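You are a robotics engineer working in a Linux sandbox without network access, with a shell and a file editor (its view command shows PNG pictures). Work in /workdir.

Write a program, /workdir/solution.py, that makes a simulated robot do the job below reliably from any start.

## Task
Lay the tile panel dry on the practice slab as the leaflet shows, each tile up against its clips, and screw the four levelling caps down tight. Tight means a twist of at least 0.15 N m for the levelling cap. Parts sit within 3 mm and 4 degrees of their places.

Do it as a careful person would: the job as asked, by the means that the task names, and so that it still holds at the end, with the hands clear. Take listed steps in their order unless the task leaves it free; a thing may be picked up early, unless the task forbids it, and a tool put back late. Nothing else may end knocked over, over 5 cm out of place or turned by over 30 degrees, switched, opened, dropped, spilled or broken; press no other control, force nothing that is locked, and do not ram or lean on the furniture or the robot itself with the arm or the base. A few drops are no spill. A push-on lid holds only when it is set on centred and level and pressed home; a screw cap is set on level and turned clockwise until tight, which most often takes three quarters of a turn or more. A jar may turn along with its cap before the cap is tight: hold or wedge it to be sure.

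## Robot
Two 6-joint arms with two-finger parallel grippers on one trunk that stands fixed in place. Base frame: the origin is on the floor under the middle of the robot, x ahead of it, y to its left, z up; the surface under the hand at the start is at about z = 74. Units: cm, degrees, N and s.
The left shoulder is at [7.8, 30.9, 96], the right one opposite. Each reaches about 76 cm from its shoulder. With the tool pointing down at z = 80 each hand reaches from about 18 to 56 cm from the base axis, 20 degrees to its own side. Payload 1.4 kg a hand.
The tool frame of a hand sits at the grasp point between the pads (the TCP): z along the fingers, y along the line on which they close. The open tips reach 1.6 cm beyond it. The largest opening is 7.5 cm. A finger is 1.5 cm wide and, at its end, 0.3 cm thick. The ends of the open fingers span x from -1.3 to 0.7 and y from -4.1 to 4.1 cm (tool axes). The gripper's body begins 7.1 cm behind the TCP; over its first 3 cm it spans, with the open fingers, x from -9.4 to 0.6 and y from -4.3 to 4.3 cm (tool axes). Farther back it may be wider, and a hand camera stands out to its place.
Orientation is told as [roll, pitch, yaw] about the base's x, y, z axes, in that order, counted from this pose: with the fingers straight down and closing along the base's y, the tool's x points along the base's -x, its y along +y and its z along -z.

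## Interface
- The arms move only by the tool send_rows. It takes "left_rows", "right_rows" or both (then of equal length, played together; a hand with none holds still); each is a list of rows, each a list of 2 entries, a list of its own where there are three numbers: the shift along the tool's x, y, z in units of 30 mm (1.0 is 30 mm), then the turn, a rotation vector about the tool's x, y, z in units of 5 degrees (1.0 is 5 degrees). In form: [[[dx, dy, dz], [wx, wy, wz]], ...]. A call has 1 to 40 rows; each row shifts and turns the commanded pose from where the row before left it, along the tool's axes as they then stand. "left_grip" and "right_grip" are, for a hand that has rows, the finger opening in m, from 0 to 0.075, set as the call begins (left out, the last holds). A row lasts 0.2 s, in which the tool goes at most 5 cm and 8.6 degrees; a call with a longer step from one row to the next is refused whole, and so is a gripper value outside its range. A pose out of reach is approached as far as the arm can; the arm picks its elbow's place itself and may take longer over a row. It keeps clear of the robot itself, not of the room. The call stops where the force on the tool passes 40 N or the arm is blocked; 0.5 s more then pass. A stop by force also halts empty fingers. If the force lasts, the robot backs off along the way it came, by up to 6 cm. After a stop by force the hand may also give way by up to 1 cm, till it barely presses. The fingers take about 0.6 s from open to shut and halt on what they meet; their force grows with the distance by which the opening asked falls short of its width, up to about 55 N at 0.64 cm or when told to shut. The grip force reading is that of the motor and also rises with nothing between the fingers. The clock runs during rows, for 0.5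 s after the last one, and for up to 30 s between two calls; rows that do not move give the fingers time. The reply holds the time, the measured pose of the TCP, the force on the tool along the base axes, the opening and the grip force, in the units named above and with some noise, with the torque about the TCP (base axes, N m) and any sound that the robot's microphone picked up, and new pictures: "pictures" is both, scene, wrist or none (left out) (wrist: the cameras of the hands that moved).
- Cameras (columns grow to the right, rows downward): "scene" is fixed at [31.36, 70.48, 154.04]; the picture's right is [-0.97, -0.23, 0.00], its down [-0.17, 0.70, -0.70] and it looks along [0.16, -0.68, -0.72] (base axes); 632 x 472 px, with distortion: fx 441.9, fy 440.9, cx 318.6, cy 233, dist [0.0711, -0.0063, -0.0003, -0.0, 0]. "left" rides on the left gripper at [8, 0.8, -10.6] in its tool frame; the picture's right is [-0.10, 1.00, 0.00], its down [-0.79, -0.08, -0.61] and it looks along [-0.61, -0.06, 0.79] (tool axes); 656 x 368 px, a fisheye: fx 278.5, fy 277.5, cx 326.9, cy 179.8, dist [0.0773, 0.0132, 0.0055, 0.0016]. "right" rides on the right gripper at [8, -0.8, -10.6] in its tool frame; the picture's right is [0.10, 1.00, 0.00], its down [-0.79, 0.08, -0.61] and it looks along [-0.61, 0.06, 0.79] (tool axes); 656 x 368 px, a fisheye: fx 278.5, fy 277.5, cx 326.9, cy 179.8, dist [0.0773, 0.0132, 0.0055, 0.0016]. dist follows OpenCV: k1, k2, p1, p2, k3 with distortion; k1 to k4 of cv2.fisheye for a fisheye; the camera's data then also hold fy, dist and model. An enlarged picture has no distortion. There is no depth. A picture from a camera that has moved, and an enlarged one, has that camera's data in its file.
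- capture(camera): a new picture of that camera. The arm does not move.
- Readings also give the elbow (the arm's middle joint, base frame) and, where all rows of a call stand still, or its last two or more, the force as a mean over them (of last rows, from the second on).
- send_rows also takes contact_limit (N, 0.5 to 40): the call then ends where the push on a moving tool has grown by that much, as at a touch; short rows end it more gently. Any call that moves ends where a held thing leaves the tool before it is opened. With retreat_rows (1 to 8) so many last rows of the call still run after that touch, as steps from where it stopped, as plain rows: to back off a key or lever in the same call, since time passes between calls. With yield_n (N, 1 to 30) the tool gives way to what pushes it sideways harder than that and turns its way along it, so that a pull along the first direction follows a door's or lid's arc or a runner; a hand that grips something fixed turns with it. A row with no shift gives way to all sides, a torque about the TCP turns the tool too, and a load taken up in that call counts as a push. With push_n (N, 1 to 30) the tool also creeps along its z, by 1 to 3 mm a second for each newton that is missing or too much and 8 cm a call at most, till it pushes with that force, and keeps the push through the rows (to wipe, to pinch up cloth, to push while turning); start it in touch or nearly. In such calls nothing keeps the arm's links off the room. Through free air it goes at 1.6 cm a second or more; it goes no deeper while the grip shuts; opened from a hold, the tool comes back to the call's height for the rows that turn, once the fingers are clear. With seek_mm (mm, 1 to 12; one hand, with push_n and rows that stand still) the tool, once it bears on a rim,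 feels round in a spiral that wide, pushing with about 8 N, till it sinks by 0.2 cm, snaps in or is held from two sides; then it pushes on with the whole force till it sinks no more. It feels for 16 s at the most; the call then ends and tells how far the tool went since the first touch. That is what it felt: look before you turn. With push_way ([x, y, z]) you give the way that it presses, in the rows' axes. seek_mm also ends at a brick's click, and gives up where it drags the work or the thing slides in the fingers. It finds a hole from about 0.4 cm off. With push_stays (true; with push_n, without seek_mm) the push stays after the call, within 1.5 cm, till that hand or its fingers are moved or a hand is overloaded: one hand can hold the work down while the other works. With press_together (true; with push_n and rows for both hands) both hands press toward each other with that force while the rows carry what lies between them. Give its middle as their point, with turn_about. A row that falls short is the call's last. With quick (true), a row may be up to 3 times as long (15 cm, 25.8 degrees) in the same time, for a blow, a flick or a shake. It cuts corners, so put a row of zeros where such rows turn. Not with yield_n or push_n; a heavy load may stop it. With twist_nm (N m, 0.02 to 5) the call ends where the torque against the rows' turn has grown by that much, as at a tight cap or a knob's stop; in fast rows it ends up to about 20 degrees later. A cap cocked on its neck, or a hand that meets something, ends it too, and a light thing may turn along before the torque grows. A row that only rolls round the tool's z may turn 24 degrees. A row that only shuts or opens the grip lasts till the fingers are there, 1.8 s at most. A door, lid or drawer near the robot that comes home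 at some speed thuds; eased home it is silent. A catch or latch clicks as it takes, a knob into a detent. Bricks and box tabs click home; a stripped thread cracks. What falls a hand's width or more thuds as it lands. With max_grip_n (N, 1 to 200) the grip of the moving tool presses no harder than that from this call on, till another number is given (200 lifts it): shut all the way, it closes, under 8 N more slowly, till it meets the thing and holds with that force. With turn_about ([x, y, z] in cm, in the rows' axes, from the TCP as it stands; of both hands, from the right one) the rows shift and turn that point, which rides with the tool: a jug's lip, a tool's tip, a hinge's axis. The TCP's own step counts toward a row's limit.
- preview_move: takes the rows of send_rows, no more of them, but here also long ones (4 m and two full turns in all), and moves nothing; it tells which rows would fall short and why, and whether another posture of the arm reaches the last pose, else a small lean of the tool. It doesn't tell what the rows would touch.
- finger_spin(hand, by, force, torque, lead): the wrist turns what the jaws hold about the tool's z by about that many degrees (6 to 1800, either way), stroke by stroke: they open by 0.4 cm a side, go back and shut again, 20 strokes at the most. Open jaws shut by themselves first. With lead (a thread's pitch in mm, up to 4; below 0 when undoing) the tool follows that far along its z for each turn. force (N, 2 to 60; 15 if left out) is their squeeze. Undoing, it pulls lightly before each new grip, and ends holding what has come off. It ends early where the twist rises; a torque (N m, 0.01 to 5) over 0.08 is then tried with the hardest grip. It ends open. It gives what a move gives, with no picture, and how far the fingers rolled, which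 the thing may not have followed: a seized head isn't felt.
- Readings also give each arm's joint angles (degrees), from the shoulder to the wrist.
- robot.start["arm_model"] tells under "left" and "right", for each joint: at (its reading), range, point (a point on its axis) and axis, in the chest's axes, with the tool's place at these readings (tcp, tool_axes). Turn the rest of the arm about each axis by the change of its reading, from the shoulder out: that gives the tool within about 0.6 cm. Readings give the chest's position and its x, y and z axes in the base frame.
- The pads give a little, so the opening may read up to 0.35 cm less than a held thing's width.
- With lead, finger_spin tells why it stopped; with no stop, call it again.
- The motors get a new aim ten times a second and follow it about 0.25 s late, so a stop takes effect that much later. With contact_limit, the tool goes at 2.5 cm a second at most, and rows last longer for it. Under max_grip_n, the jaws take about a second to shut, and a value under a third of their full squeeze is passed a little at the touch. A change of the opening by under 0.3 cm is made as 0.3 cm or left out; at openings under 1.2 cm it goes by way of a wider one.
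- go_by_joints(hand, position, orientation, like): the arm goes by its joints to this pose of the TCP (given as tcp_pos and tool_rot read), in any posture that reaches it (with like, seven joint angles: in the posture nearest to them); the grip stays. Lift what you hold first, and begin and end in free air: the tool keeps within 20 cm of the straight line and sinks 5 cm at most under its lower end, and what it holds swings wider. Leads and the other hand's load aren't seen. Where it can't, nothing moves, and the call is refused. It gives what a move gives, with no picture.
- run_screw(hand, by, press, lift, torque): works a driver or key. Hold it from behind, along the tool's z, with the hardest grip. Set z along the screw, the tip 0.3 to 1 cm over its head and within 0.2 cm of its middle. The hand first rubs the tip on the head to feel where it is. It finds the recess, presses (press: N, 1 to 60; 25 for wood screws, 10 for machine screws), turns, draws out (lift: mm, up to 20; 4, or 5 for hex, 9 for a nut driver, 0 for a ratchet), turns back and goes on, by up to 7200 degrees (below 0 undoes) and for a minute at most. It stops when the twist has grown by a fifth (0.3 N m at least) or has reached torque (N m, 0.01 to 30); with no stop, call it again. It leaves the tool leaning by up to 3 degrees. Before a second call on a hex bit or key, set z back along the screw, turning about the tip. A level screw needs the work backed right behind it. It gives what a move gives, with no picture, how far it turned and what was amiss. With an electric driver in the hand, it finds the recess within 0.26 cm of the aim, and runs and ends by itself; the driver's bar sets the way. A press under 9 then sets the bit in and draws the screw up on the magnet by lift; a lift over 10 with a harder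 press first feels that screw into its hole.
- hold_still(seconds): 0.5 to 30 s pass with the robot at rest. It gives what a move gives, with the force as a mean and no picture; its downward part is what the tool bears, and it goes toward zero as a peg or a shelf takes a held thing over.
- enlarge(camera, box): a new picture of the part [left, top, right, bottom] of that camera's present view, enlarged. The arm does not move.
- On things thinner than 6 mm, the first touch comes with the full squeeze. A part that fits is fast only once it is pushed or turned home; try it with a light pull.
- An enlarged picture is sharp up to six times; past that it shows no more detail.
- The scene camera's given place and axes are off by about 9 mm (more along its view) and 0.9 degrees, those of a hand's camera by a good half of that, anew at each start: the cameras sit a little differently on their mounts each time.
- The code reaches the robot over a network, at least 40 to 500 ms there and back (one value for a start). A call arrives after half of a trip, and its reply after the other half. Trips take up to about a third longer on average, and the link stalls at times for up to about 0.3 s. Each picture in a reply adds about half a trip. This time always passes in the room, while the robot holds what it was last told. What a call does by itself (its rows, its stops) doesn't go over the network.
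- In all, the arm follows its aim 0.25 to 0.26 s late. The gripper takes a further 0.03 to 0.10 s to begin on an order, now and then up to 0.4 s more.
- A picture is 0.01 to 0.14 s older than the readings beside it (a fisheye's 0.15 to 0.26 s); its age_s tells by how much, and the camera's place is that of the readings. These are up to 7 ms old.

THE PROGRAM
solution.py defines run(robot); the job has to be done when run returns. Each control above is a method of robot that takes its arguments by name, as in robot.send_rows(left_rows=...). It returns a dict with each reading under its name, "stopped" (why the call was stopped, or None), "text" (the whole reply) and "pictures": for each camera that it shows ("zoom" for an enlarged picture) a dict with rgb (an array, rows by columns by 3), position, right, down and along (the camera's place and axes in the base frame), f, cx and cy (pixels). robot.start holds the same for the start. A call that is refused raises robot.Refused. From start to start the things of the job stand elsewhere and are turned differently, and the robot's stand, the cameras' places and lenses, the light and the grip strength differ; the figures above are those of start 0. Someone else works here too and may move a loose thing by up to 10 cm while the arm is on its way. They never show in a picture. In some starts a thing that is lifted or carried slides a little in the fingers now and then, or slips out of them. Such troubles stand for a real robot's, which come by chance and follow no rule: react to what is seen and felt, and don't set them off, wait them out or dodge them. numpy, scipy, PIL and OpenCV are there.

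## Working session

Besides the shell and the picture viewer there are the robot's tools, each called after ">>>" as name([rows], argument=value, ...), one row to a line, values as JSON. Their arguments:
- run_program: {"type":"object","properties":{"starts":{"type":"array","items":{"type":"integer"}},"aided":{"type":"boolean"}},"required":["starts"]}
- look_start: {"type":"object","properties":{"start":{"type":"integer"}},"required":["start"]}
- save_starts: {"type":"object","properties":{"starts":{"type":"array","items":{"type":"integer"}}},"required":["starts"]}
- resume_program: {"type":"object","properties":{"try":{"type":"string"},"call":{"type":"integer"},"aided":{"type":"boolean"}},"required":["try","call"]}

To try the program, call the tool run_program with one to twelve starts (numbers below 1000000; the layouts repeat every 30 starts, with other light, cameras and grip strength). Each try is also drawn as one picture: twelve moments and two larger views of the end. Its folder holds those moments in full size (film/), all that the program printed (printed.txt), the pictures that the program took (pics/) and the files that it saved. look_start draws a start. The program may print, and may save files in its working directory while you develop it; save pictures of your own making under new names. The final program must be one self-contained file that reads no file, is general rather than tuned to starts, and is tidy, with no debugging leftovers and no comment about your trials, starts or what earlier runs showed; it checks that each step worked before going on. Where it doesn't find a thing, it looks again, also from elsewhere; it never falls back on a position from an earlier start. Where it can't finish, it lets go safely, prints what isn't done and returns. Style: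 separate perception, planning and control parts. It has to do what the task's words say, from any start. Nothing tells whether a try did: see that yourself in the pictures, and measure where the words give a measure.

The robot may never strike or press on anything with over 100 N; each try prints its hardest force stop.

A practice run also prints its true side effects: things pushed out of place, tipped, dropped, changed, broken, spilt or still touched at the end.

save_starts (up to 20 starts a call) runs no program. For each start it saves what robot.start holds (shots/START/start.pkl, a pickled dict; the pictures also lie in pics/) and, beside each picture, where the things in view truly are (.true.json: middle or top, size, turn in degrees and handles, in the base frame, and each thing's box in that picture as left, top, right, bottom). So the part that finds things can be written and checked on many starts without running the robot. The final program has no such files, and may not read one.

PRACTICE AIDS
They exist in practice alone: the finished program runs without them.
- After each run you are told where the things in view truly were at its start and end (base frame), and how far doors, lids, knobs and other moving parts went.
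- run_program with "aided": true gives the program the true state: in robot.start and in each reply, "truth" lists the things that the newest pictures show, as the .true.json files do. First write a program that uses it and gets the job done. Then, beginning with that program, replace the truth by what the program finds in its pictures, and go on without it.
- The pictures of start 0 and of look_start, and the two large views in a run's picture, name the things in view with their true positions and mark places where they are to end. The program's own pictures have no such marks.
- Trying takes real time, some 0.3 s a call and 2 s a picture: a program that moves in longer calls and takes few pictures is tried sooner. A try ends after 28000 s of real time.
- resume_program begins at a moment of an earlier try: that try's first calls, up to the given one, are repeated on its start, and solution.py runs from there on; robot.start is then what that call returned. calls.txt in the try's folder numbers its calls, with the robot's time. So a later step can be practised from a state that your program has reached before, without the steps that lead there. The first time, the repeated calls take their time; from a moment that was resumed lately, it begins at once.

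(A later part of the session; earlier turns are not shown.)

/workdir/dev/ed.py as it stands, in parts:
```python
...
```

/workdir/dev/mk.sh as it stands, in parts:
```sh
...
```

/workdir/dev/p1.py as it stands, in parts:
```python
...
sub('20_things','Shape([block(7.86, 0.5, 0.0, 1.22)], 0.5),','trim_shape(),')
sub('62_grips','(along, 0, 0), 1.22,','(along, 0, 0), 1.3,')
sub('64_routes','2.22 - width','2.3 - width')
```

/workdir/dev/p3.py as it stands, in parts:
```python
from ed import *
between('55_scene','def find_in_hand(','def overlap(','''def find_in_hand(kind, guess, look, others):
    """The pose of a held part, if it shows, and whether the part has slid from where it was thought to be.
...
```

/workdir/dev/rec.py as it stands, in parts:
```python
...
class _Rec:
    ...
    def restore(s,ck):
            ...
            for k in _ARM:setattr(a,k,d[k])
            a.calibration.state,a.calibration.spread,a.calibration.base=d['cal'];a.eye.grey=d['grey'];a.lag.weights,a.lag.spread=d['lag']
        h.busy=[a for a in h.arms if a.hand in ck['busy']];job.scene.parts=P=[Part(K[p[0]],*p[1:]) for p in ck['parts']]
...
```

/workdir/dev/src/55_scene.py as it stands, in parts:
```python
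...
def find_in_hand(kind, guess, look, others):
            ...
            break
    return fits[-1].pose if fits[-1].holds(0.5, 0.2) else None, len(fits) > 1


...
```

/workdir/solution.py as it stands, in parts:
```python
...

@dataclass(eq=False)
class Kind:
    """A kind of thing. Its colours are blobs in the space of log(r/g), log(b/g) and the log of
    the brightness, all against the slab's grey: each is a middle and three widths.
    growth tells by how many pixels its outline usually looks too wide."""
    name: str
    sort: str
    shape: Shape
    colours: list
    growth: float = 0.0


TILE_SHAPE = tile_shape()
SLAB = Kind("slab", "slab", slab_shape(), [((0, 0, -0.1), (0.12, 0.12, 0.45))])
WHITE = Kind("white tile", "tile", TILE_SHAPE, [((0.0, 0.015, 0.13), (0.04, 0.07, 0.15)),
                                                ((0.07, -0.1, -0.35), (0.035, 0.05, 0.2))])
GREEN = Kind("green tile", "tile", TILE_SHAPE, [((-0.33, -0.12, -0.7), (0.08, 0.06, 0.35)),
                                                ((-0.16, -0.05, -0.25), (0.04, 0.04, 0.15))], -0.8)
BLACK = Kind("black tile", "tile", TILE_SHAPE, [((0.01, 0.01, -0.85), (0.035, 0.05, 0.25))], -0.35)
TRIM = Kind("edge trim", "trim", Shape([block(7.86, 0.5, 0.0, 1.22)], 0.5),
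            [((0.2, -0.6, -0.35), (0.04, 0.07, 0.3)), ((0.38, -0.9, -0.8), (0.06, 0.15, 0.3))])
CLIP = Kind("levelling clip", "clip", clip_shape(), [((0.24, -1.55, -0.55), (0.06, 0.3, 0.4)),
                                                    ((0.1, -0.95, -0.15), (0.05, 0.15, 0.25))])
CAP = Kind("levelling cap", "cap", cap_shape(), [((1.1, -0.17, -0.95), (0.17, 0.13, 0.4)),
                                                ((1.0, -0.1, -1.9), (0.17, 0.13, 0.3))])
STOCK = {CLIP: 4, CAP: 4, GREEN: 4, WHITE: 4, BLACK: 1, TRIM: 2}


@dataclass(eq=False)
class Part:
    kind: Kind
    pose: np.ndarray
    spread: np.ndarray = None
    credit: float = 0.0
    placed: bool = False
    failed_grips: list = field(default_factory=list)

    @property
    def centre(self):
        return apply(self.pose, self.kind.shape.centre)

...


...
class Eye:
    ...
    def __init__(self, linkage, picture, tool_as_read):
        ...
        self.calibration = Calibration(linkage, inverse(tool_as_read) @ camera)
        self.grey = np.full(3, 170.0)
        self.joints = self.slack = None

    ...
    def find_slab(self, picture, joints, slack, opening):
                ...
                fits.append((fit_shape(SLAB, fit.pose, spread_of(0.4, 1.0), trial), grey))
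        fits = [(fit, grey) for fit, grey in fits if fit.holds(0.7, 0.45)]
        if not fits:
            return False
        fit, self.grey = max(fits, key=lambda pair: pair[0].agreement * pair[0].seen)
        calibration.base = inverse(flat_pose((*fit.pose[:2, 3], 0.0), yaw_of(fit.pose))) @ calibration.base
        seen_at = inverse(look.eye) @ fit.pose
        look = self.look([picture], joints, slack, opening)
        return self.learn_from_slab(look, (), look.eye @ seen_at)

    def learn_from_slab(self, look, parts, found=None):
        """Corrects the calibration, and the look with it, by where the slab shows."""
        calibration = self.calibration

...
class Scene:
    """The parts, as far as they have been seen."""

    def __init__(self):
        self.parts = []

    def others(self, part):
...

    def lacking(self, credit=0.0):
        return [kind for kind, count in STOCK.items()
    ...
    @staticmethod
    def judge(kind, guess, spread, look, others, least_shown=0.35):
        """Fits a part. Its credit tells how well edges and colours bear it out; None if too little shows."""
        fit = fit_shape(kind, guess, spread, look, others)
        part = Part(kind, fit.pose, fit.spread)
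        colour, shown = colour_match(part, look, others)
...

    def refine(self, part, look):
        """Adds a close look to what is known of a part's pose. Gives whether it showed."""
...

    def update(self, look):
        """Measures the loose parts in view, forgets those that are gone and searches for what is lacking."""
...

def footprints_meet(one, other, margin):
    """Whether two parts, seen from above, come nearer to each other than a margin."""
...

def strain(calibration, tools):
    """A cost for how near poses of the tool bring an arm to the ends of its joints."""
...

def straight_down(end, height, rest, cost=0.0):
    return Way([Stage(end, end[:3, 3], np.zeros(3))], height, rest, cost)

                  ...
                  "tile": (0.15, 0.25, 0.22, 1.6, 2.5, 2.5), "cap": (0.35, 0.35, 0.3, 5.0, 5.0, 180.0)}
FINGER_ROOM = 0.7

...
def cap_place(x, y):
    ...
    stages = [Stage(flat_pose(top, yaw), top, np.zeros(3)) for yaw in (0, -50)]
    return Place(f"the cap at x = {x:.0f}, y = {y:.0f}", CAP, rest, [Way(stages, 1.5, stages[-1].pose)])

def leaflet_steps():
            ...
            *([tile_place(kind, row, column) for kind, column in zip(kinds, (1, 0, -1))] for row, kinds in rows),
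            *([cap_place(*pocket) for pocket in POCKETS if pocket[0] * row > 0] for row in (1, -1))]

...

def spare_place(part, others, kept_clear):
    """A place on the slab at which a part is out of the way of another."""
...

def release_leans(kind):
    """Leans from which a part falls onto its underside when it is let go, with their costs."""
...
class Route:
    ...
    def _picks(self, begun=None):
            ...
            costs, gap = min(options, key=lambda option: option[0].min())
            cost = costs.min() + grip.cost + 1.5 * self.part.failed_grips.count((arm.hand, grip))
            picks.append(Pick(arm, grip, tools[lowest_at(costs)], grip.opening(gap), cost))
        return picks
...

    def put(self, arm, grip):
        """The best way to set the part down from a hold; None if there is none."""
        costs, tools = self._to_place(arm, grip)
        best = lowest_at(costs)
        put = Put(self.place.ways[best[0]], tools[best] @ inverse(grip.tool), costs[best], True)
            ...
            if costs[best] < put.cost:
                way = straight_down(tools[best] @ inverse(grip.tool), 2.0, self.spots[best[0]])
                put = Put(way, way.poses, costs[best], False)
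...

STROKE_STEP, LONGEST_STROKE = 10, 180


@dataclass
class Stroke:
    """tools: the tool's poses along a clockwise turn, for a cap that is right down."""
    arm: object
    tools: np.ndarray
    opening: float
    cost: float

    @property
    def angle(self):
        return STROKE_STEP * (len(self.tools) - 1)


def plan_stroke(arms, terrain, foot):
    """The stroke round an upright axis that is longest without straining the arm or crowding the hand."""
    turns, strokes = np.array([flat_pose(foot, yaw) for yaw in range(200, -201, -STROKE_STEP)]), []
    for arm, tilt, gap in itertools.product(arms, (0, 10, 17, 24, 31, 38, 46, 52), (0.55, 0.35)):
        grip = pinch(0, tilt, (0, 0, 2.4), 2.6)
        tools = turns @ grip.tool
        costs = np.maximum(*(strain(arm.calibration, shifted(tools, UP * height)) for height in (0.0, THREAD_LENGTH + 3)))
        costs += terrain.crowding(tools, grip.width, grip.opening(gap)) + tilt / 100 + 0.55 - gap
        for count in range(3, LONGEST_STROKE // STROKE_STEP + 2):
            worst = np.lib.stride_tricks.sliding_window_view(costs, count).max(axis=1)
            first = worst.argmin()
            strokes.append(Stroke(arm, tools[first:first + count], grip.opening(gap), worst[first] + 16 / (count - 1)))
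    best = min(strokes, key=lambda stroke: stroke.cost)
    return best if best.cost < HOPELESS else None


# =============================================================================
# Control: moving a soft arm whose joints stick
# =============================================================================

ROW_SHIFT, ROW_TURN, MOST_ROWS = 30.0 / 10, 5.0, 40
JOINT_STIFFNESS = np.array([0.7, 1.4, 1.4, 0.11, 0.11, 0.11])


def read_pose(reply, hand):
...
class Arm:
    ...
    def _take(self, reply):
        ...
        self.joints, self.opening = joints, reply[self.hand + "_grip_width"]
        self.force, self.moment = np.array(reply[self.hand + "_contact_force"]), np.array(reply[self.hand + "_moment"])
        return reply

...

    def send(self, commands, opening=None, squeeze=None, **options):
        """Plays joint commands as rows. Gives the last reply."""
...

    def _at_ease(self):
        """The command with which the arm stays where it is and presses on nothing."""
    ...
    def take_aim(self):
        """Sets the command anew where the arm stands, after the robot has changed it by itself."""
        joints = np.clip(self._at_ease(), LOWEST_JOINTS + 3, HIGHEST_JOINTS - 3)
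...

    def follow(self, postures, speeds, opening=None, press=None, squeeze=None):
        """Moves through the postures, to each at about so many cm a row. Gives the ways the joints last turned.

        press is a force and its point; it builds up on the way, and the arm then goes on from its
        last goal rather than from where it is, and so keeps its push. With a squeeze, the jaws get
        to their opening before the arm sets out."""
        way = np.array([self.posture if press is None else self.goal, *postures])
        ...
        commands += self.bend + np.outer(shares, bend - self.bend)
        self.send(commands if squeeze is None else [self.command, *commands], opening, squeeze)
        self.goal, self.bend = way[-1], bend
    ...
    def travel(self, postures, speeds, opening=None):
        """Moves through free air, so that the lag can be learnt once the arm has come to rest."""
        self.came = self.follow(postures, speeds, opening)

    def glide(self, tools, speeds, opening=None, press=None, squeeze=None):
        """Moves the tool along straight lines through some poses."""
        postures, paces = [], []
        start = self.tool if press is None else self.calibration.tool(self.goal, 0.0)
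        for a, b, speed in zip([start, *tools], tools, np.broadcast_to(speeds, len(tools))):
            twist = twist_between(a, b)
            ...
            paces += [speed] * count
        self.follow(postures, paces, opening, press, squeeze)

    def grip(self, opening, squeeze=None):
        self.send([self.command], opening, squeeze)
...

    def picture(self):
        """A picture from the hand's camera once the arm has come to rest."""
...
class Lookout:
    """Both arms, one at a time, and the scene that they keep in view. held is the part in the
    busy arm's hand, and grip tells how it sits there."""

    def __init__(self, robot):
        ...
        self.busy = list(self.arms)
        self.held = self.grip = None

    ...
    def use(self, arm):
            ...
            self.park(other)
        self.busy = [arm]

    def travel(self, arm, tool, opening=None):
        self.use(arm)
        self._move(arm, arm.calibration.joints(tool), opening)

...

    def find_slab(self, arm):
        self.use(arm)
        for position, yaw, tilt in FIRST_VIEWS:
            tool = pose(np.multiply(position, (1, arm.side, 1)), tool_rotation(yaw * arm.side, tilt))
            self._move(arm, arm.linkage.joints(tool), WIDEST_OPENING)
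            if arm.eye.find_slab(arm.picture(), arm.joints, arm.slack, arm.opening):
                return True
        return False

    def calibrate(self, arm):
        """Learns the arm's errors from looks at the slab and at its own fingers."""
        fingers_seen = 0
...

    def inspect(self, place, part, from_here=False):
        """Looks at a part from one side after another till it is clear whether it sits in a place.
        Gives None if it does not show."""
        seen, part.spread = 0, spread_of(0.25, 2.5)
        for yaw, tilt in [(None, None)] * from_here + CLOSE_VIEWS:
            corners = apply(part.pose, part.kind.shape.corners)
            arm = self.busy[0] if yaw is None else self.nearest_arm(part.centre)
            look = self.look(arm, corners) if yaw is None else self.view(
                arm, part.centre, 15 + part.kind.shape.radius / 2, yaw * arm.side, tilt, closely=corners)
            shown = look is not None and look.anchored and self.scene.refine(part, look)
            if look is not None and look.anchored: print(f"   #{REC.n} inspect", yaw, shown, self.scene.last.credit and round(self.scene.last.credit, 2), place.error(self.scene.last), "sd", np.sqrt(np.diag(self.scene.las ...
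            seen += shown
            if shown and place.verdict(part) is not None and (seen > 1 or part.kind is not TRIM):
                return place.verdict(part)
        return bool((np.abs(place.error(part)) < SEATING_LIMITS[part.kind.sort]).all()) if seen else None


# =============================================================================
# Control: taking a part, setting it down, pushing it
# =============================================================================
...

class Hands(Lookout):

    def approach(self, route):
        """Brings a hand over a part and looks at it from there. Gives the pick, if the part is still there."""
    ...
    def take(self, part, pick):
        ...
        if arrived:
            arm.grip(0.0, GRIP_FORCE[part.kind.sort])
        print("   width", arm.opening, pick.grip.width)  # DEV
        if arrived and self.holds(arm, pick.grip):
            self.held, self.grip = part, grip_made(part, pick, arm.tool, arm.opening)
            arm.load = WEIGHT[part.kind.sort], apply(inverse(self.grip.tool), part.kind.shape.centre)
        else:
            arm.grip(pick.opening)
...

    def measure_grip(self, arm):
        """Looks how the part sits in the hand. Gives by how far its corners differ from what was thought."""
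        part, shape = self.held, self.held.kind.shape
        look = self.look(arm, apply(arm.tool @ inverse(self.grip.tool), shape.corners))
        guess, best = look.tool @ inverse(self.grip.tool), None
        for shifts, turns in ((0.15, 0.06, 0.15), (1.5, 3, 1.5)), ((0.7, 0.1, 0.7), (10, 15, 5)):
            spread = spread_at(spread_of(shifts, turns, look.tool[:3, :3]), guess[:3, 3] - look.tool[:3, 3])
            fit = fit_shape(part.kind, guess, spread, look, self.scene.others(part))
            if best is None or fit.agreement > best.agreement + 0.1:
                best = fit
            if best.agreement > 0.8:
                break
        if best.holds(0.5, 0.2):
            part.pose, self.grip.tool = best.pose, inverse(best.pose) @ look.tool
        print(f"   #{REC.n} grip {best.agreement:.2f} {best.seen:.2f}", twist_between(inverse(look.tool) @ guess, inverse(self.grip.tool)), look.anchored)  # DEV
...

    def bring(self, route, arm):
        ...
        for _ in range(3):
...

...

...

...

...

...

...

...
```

```bash
cd /workdir/dev; cat > p4.py <<'E'
from ed import *
# ---- perception
sub('55_scene','if fits[-1].holds(0.5, 0.2) else None','if fits[-1].holds(0.6, 0.2) else None')
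sub('50_search','''        self.grey = np.full(3, 170.0)
''','''        self.grey, self.knows_slab = np.full(3, 170.0), False
''')
between('50_search','        fits = [(fit, grey) for fit, grey in fits if','    def learn_from_slab','''        fits = [(fit, grey) for fit, grey in fits if fit.holds(0.7, 0.45)]
        if not fits:
            return
        fit, self.grey = max(fits, key=lambda pair: pair[0].agreement * pair[0].seen)
        base, seen_at = calibration.base, inverse(look.eye) @ fit.pose
        calibration.base = inverse(flat_pose((*fit.pose[:2, 3], 0.0), yaw_of(fit.pose))) @ base
        look = self.look([picture], joints, slack, opening)
        self.knows_slab = self.learn_from_slab(look, (), look.eye @ seen_at)
        if not self.knows_slab:
            calibration.base = base

''')
sub('55_scene','''    """The parts, as far as they have been seen."""

    def __init__(self):
        self.parts = []
''','''    """The parts, as far as they have been seen, and those that are not where they were thought to be."""

    def __init__(self):
        self.parts, self.missing = [], []
''')
sub('55_scene','''    def lacking(self''','''    def lose(self, part):
        self.parts = self.others(part)
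        self.missing.append(part)

    def lacking(self''')
sub('55_scene','least_shown=0.35):','least_shown=0.35, scope=1.0):')
sub('55_scene','fit = fit_shape(kind, guess, spread, look, others)\n        part =','fit = fit_shape(kind, guess, spread, look, others, scope)\n        part =')
between('55_scene','    def refine(self','    def update(','''    def refine(self, part, guess, looks):
        """Measures a part by some close looks together, searching ever farther from a guess.
        Gives the credits of the looks that show it."""
        kind, others = part.kind, self.others(part)
        starts = [(guess, spread_of(0.25, 2.5), scope) for scope in (0.3, 1.0)]
        starts += [(rolled, spread_of(0.5, 5.0), 1.0) for rolled in rolled_over(kind, guess)]
        best, best_credits, best_score = None, [], -math.inf
        for start, spread, scope in starts:
            trial, credits = Part(kind, start, spread), []
            for look in looks:
                step = self.judge(kind, trial.pose, trial.spread + spread_of(0.03, 0.2), look, others, 0.25, scope)
                credits.append(step.credit or 0.0)
                trial = step if credits[-1] > 0.6 else trial
            score = np.mean(credits) - unrest(trial)
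            if score > best_score + 0.06:
                best, best_credits, best_score = trial, [credit for credit in credits if credit > 0.6], score
            if best_score > 0.8:
                break
        if best_credits:
            part.pose, part.spread = best.pose, best.spread
        return best_credits

''')
between('60_room','def footprints_meet','def strain(','')
# ---- planning
between('62_grips','@dataclass(eq=False)\nclass Way:','    @property\n    def poses','''@dataclass(eq=False)
class Way:
    """How a part comes to rest: from that height down to its first stage, then on through the others.
    A way that binds the part can't be gone back."""
    stages: list
    height: float
    rest: np.ndarray
    cost: float = 0.0
    binds: bool = False

''')
sub('62_grips','''def straight_down(end, height, rest, cost=0.0):
    return Way([Stage(end, end[:3, 3], np.zeros(3))], height, rest, cost)''','''def straight_down(end, rest):
    return Way([Stage(end, end[:3, 3], np.zeros(3))], 2.0, rest)''')
between('62_grips','@dataclass(eq=False)\nclass Place:','FINGER_ROOM = ','''@dataclass(eq=False)
class Place:
    """Where a part belongs, and the ways of bringing it there. outward points to where a tile that
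    has to be pushed up to its clips comes from."""
    name: str
    kind: Kind
    pose: np.ndarray
    ways: list
    outward: np.ndarray = None
    part: Part = None
    tries: int = 0
    tight: bool = False

    def error(self, part):
        """The twist from this place to a part."""
        turns = [turn_vector(rotation @ self.pose[:3, :3].T) for rotation in (part.pose @ symmetries(self.kind))[:, :3, :3]]
        return np.r_[part.centre - apply(self.pose, self.kind.shape.centre), min(turns, key=norm)]

    def excess(self, part):
        """By how much a part's errors pass their limits. A cap may stand anywhere on its thread."""
        error = self.error(part)
        if self.kind is CAP:
            error[2] -= np.clip(error[2], 0, THREAD_LENGTH)
        return np.abs(error) - SEATING_LIMITS[self.kind.sort]

    def admits(self, part):
        return bool((self.excess(part) < 0).all())

    def is_plain(self, part):
        """Whether a part has been measured well enough to tell if it sits in this place."""
        excess, sigmas = self.excess(part), np.sqrt(np.diag(part.spread))
        return (excess > 2 * sigmas).any() or (excess < -sigmas).all()

    def gap(self, part):
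        """How far a tile that lies flat in line with its clips has to be pushed to be up against them."""
        error = self.error(part)
        if self.outward is None or np.any(np.abs(error) > (2.0, 0.45, 0.3, 2.0, 3.0, 10.0)):
            return 0.0
        return error[:3] @ self.outward + 4.5 * math.radians(abs(error[5]))

    def borders(self, other):
        return other is not self and norm(other.pose[:2, 3] - self.pose[:2, 3]) < 8


CORNERS = list(itertools.product((1, -1), repeat=2))
SEATING_LIMITS = {"trim": (0.22, 0.22, 0.2, 8.0, 0.9, 1.5), "clip": (0.17, 0.17, 0.2, 2.4, 2.4, 3.5),
                  "tile": (0.27, 0.28, 0.23, 1.7, 2.6, 3.0), "cap": (0.45, 0.45, 0.4, 10.0, 10.0, 180.0)}
''')
sub('62_grips','[Way(stages, 1.5, stages[-1].pose)]','[Way(stages, 1.5, stages[-1].pose, binds=True)]')
sub('62_grips','''*([cap_place(*pocket) for pocket in POCKETS if pocket[0] * row > 0] for row in (1, -1))]''','''[cap_place(*pocket) for pocket in POCKETS]]''')
between('64_routes','def spare_place(','def release_leans','')
sub('64_routes','''            cost = costs.min() + grip.cost + 1.5 * self.part.failed_grips.count((arm.hand, grip))
''','''            failures = self.part.failed_grips
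            cost = costs.min() + grip.cost + 1.5 * failures.count((arm.hand, grip)) + 0.5 * len(failures)
''')
sub('64_routes','''    def put(self, arm, grip):
        """The best way to set the part down from a hold; None if there is none."""
        costs, tools = self._to_place(arm, grip)
''','''    def put(self, arm, grip, aside=False):
        """The best way to set the part down from a hold, if asked on a spare spot; None if there is none."""
        costs, tools = self._to_place(arm, grip)
        costs += HOPELESS * aside
''')
sub('64_routes','straight_down(tools[best] @ inverse(grip.tool), 2.0, self.spots[best[0]])','straight_down(tools[best] @ inverse(grip.tool), self.spots[best[0]])')
between('66_pushes','STROKE_STEP, LONGEST_STROKE',None,'''STROKE_STEP, LONGEST_STROKE = 10, 180
CAP_GRIP_HEIGHT = 2.4


@dataclass
class Stroke:
    """A clockwise turn by an angle about the upright axis through a cap's foot.
    tool is the pose at which it begins for a cap that is right down."""
    arm: object
    foot: np.ndarray
    tool: np.ndarray
    angle: float
    opening: float
    cost: float

    @property
    def grip_point(self):
        return apply(inverse(self.tool), self.foot + UP * CAP_GRIP_HEIGHT)

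    def at(self, angle, height):
        """The tool's pose for a cap at that height; the fingertips stay clear of its flange."""
        return shifted(turned_about(self.tool, -UP * angle, self.foot), UP * max(height, 0.2))

    def angle_of(self, tool):
        return self.angle / 2 - twist_between(self.at(self.angle / 2, 0.0), tool)[5]

    def arc(self, start, end, height, pitch=0.0):
        angles = np.linspace(start, end, 2 + int(abs(end - start) / STROKE_STEP))[1:]
        return [self.at(angle, height - pitch * (angle - start) / 360) for angle in angles]


def plan_stroke(arms, parts, foot):
    """The stroke that is longest without straining the arm or crowding the hand."""
    terrain = Terrain([part for part in parts if norm(part.centre[:2] - foot[:2]) > 1])
    turns, strokes = np.array([flat_pose(foot, yaw) for yaw in range(200, -201, -STROKE_STEP)]), []
    for arm, tilt, gap in itertools.product(arms, (0, 10, 17, 24, 31, 38, 46, 52), (0.55, 0.35)):
        grip = pinch(0, tilt, (0, 0, CAP_GRIP_HEIGHT), 2.6)
        tools, opening = turns @ grip.tool, grip.opening(gap)
        costs = np.maximum(*(strain(arm.calibration, shifted(tools, UP * height)) for height in (0.0, THREAD_LENGTH + 3)))
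        costs += terrain.crowding(tools, grip.width, opening) + tilt / 100 + 0.55 - gap
        for steps in range(3, LONGEST_STROKE // STROKE_STEP + 1):
            worst = np.lib.stride_tricks.sliding_window_view(costs, steps + 1).max(axis=1)
            strokes.append(Stroke(arm, foot, tools[worst.argmin()], steps * STROKE_STEP, opening, worst.min() + 16 / steps))
    best = min(strokes, key=lambda stroke: stroke.cost)
    return best if best.cost < HOPELESS else None
''')
# ---- arm
sub('70_arm','''        self.force, self.moment = np.array(reply[self.hand + "_contact_force"]), np.array(reply[self.hand + "_moment"])
''','''        self.force, self.moment = np.array(reply[self.hand + "_contact_force"]), np.array(reply[self.hand + "_moment"])  # DEV
''')
between('70_arm','    def send(self','    def _at_ease','''    def send(self, commands, opening=None, **options):
        """Plays joint commands as rows. Gives the last reply."""
        self.came, self.reckoned = np.zeros(6), self.reckoned + 1
        rows = self._rows([self.linkage.tool(np.clip(command, LOWEST_JOINTS + 0.5, HIGHEST_JOINTS - 0.5))
                           for command in commands])
        if opening is not None:
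            options[self.hand + "_grip"] = min(max(opening, 0.0), WIDEST_OPENING) / 100
        for first in range(0, len(rows), MOST_ROWS):
            try:
                reply = self._take(self.robot.send_rows(**{self.hand + "_rows": rows[first:first + MOST_ROWS]}, **options))
                reason = reply["stopped"] or ("out of reach" in reply["text"] and "out of reach")
            except self.robot.Refused as refusal:
                reason = f"refused: {refusal}"
            if reason:
                self.take_aim()
                raise Stopped(reason)
        return reply

''')
sub('70_arm','''        """Sets the command anew where the arm stands, after the robot has changed it by itself."""''','''        """Sets the command anew where the arm stands. The robot changes it by itself whenever either arm is stopped."""''')
sub('70_arm','''press=None, squeeze=None):
        """Moves through the postures''','''press=None, **options):
        """Moves through the postures''')
sub('70_arm','''and so keeps its push. With a squeeze, the jaws get
        to their opening before the arm sets out."""''','''and so keeps its push. With a limit on their
        squeeze among the options, the jaws get to their opening before the arm sets out."""''')
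sub('70_arm','self.send(commands if squeeze is None else [self.command, *commands], opening, squeeze)','self.send([self.command, *commands] if "max_grip_n" in options else commands, opening, **options)')
sub('70_arm','''        """Moves through free air, so that the lag can be learnt once the arm has come to rest."""
        self.came = self.follow(postures, speeds, opening)
''','''        """Moves through free air, so that the lag can be learnt once the arm has come to rest.
        If it ends far off, the command is not what it was reckoned to be."""
        self.came = self.follow(postures, speeds, opening)
        if norm(twist_between(self.linkage.tool(self.posture), self.linkage.tool(self.goal))[:3]) > 1.0:
            print("   far off", twist_between(self.linkage.tool(self.posture), self.linkage.tool(self.goal)))  # DEV
            self.take_aim()
            self.follow(postures[-1:], 1.0)
''')
sub('70_arm','def glide(self, tools, speeds, opening=None, press=None, squeeze=None):','def glide(self, tools, speeds, opening=None, press=None, **options):')
sub('70_arm','self.follow(postures, paces, opening, press, squeeze)','self.follow(postures, paces, opening, press, **options)')
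between('70_arm','    def grip(self','    def picture(','''    def grip(self, opening, **options):
        self.send([self.command], opening, **options)

''')
# ---- lookout
sub('80_skills','''        self.busy = [arm]

    def travel(self, arm, tool, opening=None):
        self.use(arm)
''','''        if arm not in self.busy:
            arm.take_aim()
        self.busy = [arm]

    def travel(self, arm, tool, opening=None):
        self.use(arm)
        if self.held is None:
            arm.cancel_drift(20)
''')
between('80_skills','    def find_slab(self, arm):','    def calibrate(','''    def find_slab(self, arm):
        self.use(arm)
        for position, yaw, tilt in FIRST_VIEWS:
            if arm.eye.knows_slab:
                break
            tool = pose(np.multiply(position, (1, arm.side, 1)), tool_rotation(yaw * arm.side, tilt))
            self._move(arm, arm.linkage.joints(tool), WIDEST_OPENING)
            arm.eye.find_slab(arm.picture(), arm.joints, arm.slack, arm.opening)
        return arm.eye.knows_slab

''')
between('80_skills','    def inspect(self',None,'''    def inspect(self, place, part, from_here=False):
        """Looks at a part from one side after another till it is plain whether it sits in a place.
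        Gives None if it does not show."""
        guess, looks, credits = part.pose, [], []
        for yaw, tilt in [(None, None)] * from_here + CLOSE_VIEWS:
            corners = apply(part.pose, part.kind.shape.corners)
            arm = self.busy[0] if yaw is None else self.nearest_arm(part.centre)
            look = self.look(arm, corners) if yaw is None else self.view(
                arm, part.centre, 15 + part.kind.shape.radius / 2, yaw * arm.side, tilt, closely=corners)
            if look is None or not look.anchored:
                print(f"   #{REC.n} inspect", yaw, "no look" if look is None else "not anchored")  # DEV
                continue
            looks.append(look)
            credits = self.scene.refine(part, guess, looks)
            print(f"   #{REC.n} inspect", yaw, np.array(credits), place.error(part), "sd", np.sqrt(np.diag(part.spread)), place.admits(part), place.is_plain(part)); REC.note(tag="rest", kind=part.kind.name, pose=part.pose, place=place.pose)  # DEV
            if sum(credits) > (1.0 if part.kind is TRIM else 0.75) and place.is_plain(part):
                break
        return place.admits(part) if credits else None
''')
# ---- hands
between('82_hands','# Control: taking a part','class Hands','''# Control: taking a part, setting it down, pushing it, turning a cap
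# =============================================================================

GRIP_FORCE = {"tile": 45, "trim": 50, "clip": 30, "cap": 25}
WEIGHT = {"tile": 1.1, "trim": 0.4, "clip": 0.03, "cap": 0.1}
DOWN_FORCE, SLIDE_FORCE, PUSH_FORCE, SCREW_FORCE = 1.2, 0.8, 1.0, 1.0
SCREW_SQUEEZE, SNUG_TWIST, TIGHT_TWIST = 55, 0.08, 0.21
RUNNING_SPEED, TIGHTENING_SPEED, TIGHTENING_ANGLE = 1.9, 0.19, 24


''')
sub('82_hands','''class Hands(Lookout):
''','''class Hands(Lookout):
    """What the hands do with the parts. taken is the grip as it was made, or as the part last slid to."""
''')
sub('82_hands','arm.grip(0.0, GRIP_FORCE[part.kind.sort])','arm.grip(0.0, max_grip_n=GRIP_FORCE[part.kind.sort])')
sub('82_hands','''            self.held, self.grip = part, grip_made(part, pick, arm.tool, arm.opening)
''','''            self.held, self.grip = part, grip_made(part, pick, arm.tool, arm.opening)
            self.taken = self.grip
''')
sub('80_skills','self.held = self.grip = None','self.held = self.grip = self.taken = None')
sub('80_skills','''busy arm's hand, and grip tells how it sits there."""''','''busy arm's hand and grip tells how it sits there; taken tells how it sat when it was taken, or last slid."""''')
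sub('82_hands','''    """What the hands do with the parts. taken is the grip as it was made, or as the part last slid to."""
''','''    """What the hands do with the parts."""
''')
between('82_hands','    def measure_grip(','    def descend(','''    def measure_grip(self, arm):
        """Looks how the part sits in the hand. Gives by how far its corners differ from what was thought."""
        part, corners = self.held, self.held.kind.shape.corners
        look = self.look(arm, apply(arm.tool @ inverse(self.grip.tool), corners))
        if not self.holds(arm, self.grip):
            raise Stopped("the part has slipped out")
        thought = part.pose = look.tool @ inverse(self.grip.tool)
        found, slid = find_in_hand(part.kind, look.tool @ inverse(self.taken.tool), look, self.scene.others(part))
        if found is not None:
            part.pose, self.grip = found, Grip(inverse(found) @ look.tool, self.grip.width)
            self.taken = self.grip if slid else self.taken
        print(f"   #{REC.n} grip", found is not None, "SLID" * slid, twist_between(inverse(look.tool) @ thought, inverse(self.grip.tool)), look.anchored)  # DEV
        REC.note(tag="grip", kind=part.kind.name, pose=part.pose, guess=thought)  # DEV
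        return np.linalg.norm(apply(part.pose, corners) - apply(thought, corners), axis=1).max()

    def bring(self, route, arm, aside):
        """Carries the held part to over where it is to be set down. Gives the put, if there is one."""
        for _ in range(3):
            put = route.put(arm, self.grip, aside)
            if put is None:
                break
            self.travel(arm, put.poses[0] @ self.grip.tool)
            if self.measure_grip(arm) < 0.6:
                break
        return put

''')
between('82_hands','    def slide(','    def release(','''    def slide(self, arm, stage, goal):
        """Pushes the held part down and up against its guides. Gives False if it has run well past them."""
        point = apply(inverse(goal @ self.grip.tool), stage.point)
        aim, force = shifted(goal, 0.12 * stage.push - 0.1 * UP), SLIDE_FORCE * stage.push - DOWN_FORCE * UP
        for _ in range(4):
            arm.glide([aim @ self.grip.tool], 0.2 if stage.push.any() else 1.2, press=(force, point))
            short = (stage.point - apply(arm.tool, point)) * stage.push
            yaw = twist_between(goal @ self.grip.tool, arm.tool)[5]
            print("   slide", force, "miss", apply(arm.tool, point) - stage.point, twist_between(goal @ self.grip.tool, arm.tool)[3:])  # DEV
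            if not stage.push.any() or short.min() < -0.5 or (short.max() < 0.08 and abs(yaw) < 0.9):
                break
            force = force + 0.7 * stage.push * (short > 0.08)
            aim = turned_about(aim, -UP * yaw * 0.8 * (abs(yaw) > 0.6), stage.point)
        return short.min() > -0.75

    def seat(self, arm, put):
        """Takes the held part along its way. Gives whether it is to be let go where it has got to."""
        stages = zip(put.way.stages[1:], put.poses[2:])
        if not self.descend(arm, put):
            return False
        if put.way.binds:
            with contextlib.suppress(Stopped):
                for stage, goal in stages:
                    self.slide(arm, stage, goal)
            return True
        if not all(self.slide(arm, stage, goal) for stage, goal in stages):
            return False
        if not put.is_final:
            return True
        self.measure_grip(arm)
        print("   seen", twist_between(put.poses[-1], self.held.pose))  # DEV
        guided = np.abs(put.way.stages[-1].push) + UP
        return (np.abs(twist_between(put.poses[-1], self.held.pose)[:3]) * guided).max() < 0.42

    def set_down(self, route, arm):
        """Carries the held part on and lets go of it; if it won't go into its place, on a spare spot.
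        Gives the put, or None if the part is still held."""
        for aside in False, False, False, True, True:
            put = self.bring(route, arm, aside)
            if put is None:
                continue
            print(f"  #{REC.n} put", put.is_final, desc(put.poses[-1] @ self.grip.tool), round(put.cost, 1), put.way.stages[-1].push)  # DEV
            if self.seat(arm, put):
                self.release(arm, put.way.rest)
                return put
            arm.relax()
            arm.glide([shifted(arm.tool, UP * put.way.height)], 0.5)
        return None

''')
between('82_hands','        arm.relax()\n        arm.grip(grip.opening(gap))','    def push(','''        self._withdraw(arm, grip.opening(gap))

    @staticmethod
    def _withdraw(arm, opening):
        arm.relax()
        arm.grip(opening)
        arm.glide([backed_off(arm.tool, 1.5), backed_off(arm.tool, 5.0)], (0.5, 1.2))
        arm.grip(WIDEST_OPENING)

    def let_go(self):
        """Sets the held part down on whatever lies under it."""
        arm, part = self.busy[0], self.held
        hanging = arm.tool @ inverse(self.grip.tool)
        drop = Terrain(self.scene.others(part)).gaps(hanging[None], part.kind.shape.skin[0], (0.0,))[0][0]
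        with contextlib.suppress(Stopped):
            arm.glide([shifted(arm.tool, -UP * drop)], 0.5)
        self.release(arm, arm.tool @ inverse(self.grip.tool))

''')
sub('82_hands','def push(self, push, distance, force):','def push(self, push, distance):')
sub('82_hands','for strength in force, force + 0.8, force + 1.6:','for strength in PUSH_FORCE * np.array([1.0, 1.8, 2.6]):')
between('82_hands','    def screw(self',None,'''    def _reach_round(self, stroke, angle, height):
        """Brings the open jaws round a cap."""
        self.travel(stroke.arm, backed_off(stroke.at(angle, height), 3.0), stroke.opening)
        self.look(stroke.arm)
        stroke.arm.glide([stroke.at(angle, height)], 0.7)

    @staticmethod
    def _turn(stroke, start, end, height, speed, twist):
        """Grips a cap anew at one angle of a stroke and turns it to another, or till it withstands a twist (N m).
        Gives how far it has turned, and whether it has met that twist."""
        arm, press = stroke.arm, (-UP * SCREW_FORCE, stroke.grip_point)
        arm.glide(stroke.arc(stroke.angle_of(arm.tool), start, height), RUNNING_SPEED, stroke.opening, max_grip_n=SCREW_SQUEEZE)
        arm.cancel_drift(6)
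        try:
            arm.glide(stroke.arc(start, end, height, THREAD_PITCH), speed, 0.0, press, max_grip_n=SCREW_SQUEEZE, twist_nm=twist)
        except Stopped as stop:
            print(f"   #{REC.n} h {height:.2f} twist {twist:.2f} met after {stroke.angle_of(arm.tool) - start:.1f}", str(stop)[:60])  # DEV
            if "torque" not in str(stop):
                raise
            return stroke.angle_of(arm.tool) - start, True
        print(f"   #{REC.n} h {height:.2f} twist {twist:.2f} Mz {arm.moment[2]:.2f} w {arm.opening}", twist_between(stroke.at(end, height - THREAD_PITCH * (end - start) / 360), arm.tool))  # DEV
        return end - start, False

    def _tighten(self, stroke, height):
        """Turns a cap slowly till it withstands the full twist from the outset. Gives False if it still runs freely."""
        start, free_turns = (stroke.angle - TIGHTENING_ANGLE) / 2, 0
        for _ in range(6):
            turned, met = self._turn(stroke, start, start + TIGHTENING_ANGLE, height, TIGHTENING_SPEED, TIGHT_TWIST)
            free_turns += not met
            if (met and turned < 6) or free_turns == 2:
                break
        return met

    def screw(self, stroke, height):
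        """Runs a cap down from that height till it is snug, and then tightens it. Gives whether it has got tight."""
        self._reach_round(stroke, 0, height)
        snug_twist, tight = SNUG_TWIST, False
        for _ in range(math.ceil((height + 0.6) / THREAD_PITCH * 360 / stroke.angle) + 1):
            turned, snug = self._turn(stroke, 0, stroke.angle, height, RUNNING_SPEED, snug_twist)
            height -= THREAD_PITCH * turned / 360
            if snug:
                snug_twist = min(1.3 * snug_twist, 0.15)
                if tight := self._tighten(stroke, height):
                    break
        self._withdraw(stroke.arm, stroke.opening)
        return tight

    def unscrew(self, stroke, height):
        """Loosens a cap by one stroke."""
        self._reach_round(stroke, stroke.angle, height)
        self._turn(stroke, stroke.angle, 0, height, RUNNING_SPEED, 4 * TIGHT_TWIST)
        self._withdraw(stroke.arm, stroke.opening)

    def recover(self):
        """After a stop: notes whether the held part has slipped out, and lifts the hands clear."""
        for arm in self.busy:
            with contextlib.suppress(Stopped):
                arm.relax()
            if self.held is not None and not self.holds(arm, self.grip):
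                self.held.pose = arm.tool @ inverse(self.grip.tool)
                self.scene.lose(self.held)
                self.held = self.grip = arm.load = None
            with contextlib.suppress(Stopped):
                if self.held is None:
                    arm.grip(arm.opening + 0.6)
                arm.glide([backed_off(arm.tool, 3.0)], 0.8)
''')
between('90_job','MOST_TRIES = ',None,'''MOST_TRIES, MOST_ROUNDS = 12, 4
PUSH_OPENING, LARGEST_GAP, HIGHEST_TIGHT_CAP = 6.8, 0.15, 0.65


class Job:
    """Works through the leaflet's steps, and goes back to whatever is found out of its place."""

    def __init__(self, robot):
        self.hands = Hands(robot)
        self.scene, self.steps = self.hands.scene, leaflet_steps()
        self.places = [place for step in self.steps for place in step]
        self.caps = sorted(self.steps[-1], key=lambda cap: cap.pose[0, 3])

    def attempt(self, action, *arguments, times=1):
        """Carries out an action; where the robot stops it, the hands are lifted clear before the next time."""
        for _ in range(times):
            try:
                return action(*arguments)
            except Stopped as stop:
                print(f"#{REC.n} STOPPED in {action.__name__}:", stop)  # DEV
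                self.hands.recover()
        return None

    def get_ready(self, arm):
        if not self.hands.find_slab(arm):
            return False
        self.hands.calibrate(arm)
        self.hands.survey(arm)
        return True

    def loose(self, kind):
        """The loose parts of a kind; if one of them lies on the slab, that one."""
        parts = [part for part in self.scene.parts if part.kind is kind and not part.placed]
        return [part for part in parts if over_slab(part.centre)] or parts

    def route_to(self, place):
        parts = [self.hands.held] if self.hands.held else self.loose(place.kind)
        return best_route(self.hands.arms, parts, self.scene.parts, place) if parts else None

    def next_place(self):
        """The open place of the earliest step; of several, the one that is begun or else the hardest to serve."""
        for step in self.steps:
            places = [place for place in step if place.part is None]
            if places:
                begun = [place for place in places if place.tries]
                return begun[0] if begun else max(places, key=lambda place: getattr(self.route_to(place), "cost", 0))
        return None

    def find_missing(self):
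        while self.scene.missing:
            part = self.scene.missing[-1]
            print(f"#{REC.n} looking for", part.kind.name, part.centre)  # DEV
            self.hands.search_round(np.array([*part.centre[:2], 0.0]), part.kind)
            self.scene.missing.pop()

    def carry(self, route):
        """Takes a part along one leg of a route. Gives the put, or None if that has not worked."""
        hands = self.hands
        if hands.held is None:
            pick = hands.approach(route)
            if pick is None:
                print(f"#{REC.n} {route.place.name}: no pick after the approach", route.part in self.scene.parts)  # DEV
                if route.part not in self.scene.parts:
                    self.scene.lose(route.part)
                return None
            print(f"#{REC.n} {route.place.name}: {pick.arm.hand} {desc(pick.tool)} cost {route.cost:.1f} lean {lean_of(route.part.pose):.0f}")  # DEV
            if not hands.take(route.part, pick):
                return None
            hands.measure_grip(pick.arm)
        return hands.set_down(route, hands.busy[0])

    def push_home(self, place, part, sits):
        """Pushes a tile up to its clips if there is a gap. Gives whether it was pushed.
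        Tight caps are loosened for that only if the tile does not sit."""
        gap, clamps = place.gap(part), [cap for cap in self.caps if cap.tight and cap.borders(place)]
        if gap < LARGEST_GAP or (sits and clamps):
            return False
        for cap in clamps:
            self.loosen(cap)
        point = place.pose[:3, 3] + place.outward * (2.5 + gap) - Y_AXIS * np.sign(place.pose[1, 3])
        push = plan_push(self.hands.arms, Terrain(self.scene.parts), point, -place.outward, PUSH_OPENING, (0.3, 0.95))
        print(f"  #{REC.n} push {gap:.2f}", push and (push.arm.hand, desc(push.tool), round(push.cost, 1)))  # DEV
        if push is not None:
            self.hands.push(push, gap)
            part.pose = place.pose
        return push is not None

    def confirm(self, place, part, from_here=False):
        """Checks that a part sits in its place, and pushes it there if that is all it lacks."""
        sits = self.hands.inspect(place, part, from_here)
        for _ in range(2):
            if sits is None or not self.push_home(place, part, sits):
                break
            sits = self.hands.inspect(place, part, True)
        place.part, part.placed = part if sits else None, bool(sits)
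        if not sits: print(f"#{REC.n} NOT SEATED", place.name, sits)  # DEV
        if sits is None:
            self.scene.lose(part)

    def serve(self, place):
        """One try at a place."""
        self.find_missing()
        route = self.route_to(place)
        if route is None:
            print(f"#{REC.n} no part for", place.name)  # DEV
            if not self.hands.search_round(place.pose[:3, 3], place.kind):
                place.tries += MOST_TRIES // 3
            return
        part, free_hand = route.part, self.hands.held is None
        stuck = free_hand and route.pick() is None
        if stuck: print(f"#{REC.n} no pick for", place.name, part.centre, lean_of(part.pose))  # DEV
        if free_hand and (place.admits(part) or stuck and norm(place.error(part)[:3]) < 2):
            self.confirm(place, part)
        elif stuck:
            self.scene.lose(part)
        elif (put := self.carry(route)) is not None and put.is_final:
            self.confirm(place, part, True)

    def review(self, places):
        """Checks that parts still sit in their places. Clips that tiles lie on can't be seen."""
        covered = [place for place in places if place.kind is CLIP
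                   and any(other.part and other.kind.sort == "tile" and other.borders(place) for other in self.places)]
        for place in sorted(places, key=lambda place: place.pose[1, 3] * -self.hands.busy[0].side):
            if place.part is not None and place not in covered:
                print(f"#{REC.n} review", place.name)  # DEV
                self.attempt(self.confirm, place, place.part, times=3)

    def lay(self):
        """Fills the open places. Gives whether it has filled them all."""
        while (place := self.next_place()) is not None and place.tries < MOST_TRIES:
            REC.checkpoint(self)  # DEV
            place.tries += 1
            self.attempt(self.serve, place)
            if place.part is None and place.tries % 4 == 0 and self.hands.held is None:
                self.review([other for other in self.places if other.borders(place)])
        return place is None

    def stroke_for(self, cap):
        """A stroke that turns a cap, if there is one, and the cap's height on its thread."""
        height = float(np.clip(cap.error(cap.part)[2], 0, THREAD_LENGTH))
        return plan_stroke(self.hands.arms, self.scene.parts, cap.pose[:3, 3]), height

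    def loosen(self, cap):
        stroke, height = self.stroke_for(cap)
        if stroke is not None:
            print(f"#{REC.n} loosen", cap.name)  # DEV
            cap.tight = False
            self.hands.unscrew(stroke, height)

    def tighten(self, cap):
        """Screws a cap tight and checks that it is down on the tiles; one that has jammed higher up is freed."""
        stroke, height = self.stroke_for(cap)
        if stroke is None:
            return
        print(f"#{REC.n} tighten {cap.name}: {stroke.arm.hand} {stroke.angle} {desc(stroke.tool)} cost {stroke.cost:.1f} h {height:.2f}")  # DEV
        tight = self.hands.screw(stroke, height)
        cap.part.pose = cap.pose
        self.confirm(cap, cap.part, True)
        if tight and cap.part is not None:
            cap.tight = True
            if cap.error(cap.part)[2] > HIGHEST_TIGHT_CAP:
                self.loosen(cap)

    def undone(self):
        return [place.name + (" is not tight" if place.part else " is not in place") for place in self.places
                if place.part is None or (place.kind is CAP and not place.tight)]

    def work(self):
        """Setting the caps on may jolt the outer tiles and tightening may drag them, so each is followed by a review."""
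        for _ in range(MOST_ROUNDS):
            if not self.undone() or not self.lay():
                break
            REC.checkpoint(self)  # DEV
            self.review([place for place in self.places if place.outward is not None])
            for cap in self.caps:
                if not cap.tight and all(place.part for place in self.places):
                    REC.checkpoint(self)  # DEV
                    self.attempt(self.tighten, cap)
            REC.checkpoint(self)  # DEV
            self.review([place for place in self.places if place.kind is not CAP])

    def finish(self):
        if self.hands.held is not None:
            self.attempt(self.hands.let_go)
        for arm in list(self.hands.busy):
            self.attempt(self.hands.park, arm, times=3)
        undone = self.undone()
        print("Not done: " + "; ".join(undone) + "." if undone else "The panel is laid and its caps are tight.")


def run(robot):
    job = Job(robot)
    if all(job.attempt(job.get_ready, arm, times=3) for arm in job.hands.arms):
        job.work()
    job.finish()
''')
E
python3 p4.py && sed -i "s/a.eye.grey=d\['grey'\];/a.eye.grey=d['grey'];a.eye.knows_slab=True;/" rec.py && ./mk.sh && python3 -m pyflakes ../solution.py 2>&1 | head
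```

```text
2675 ../solution.py
python3.13: No module named pyflakes
```

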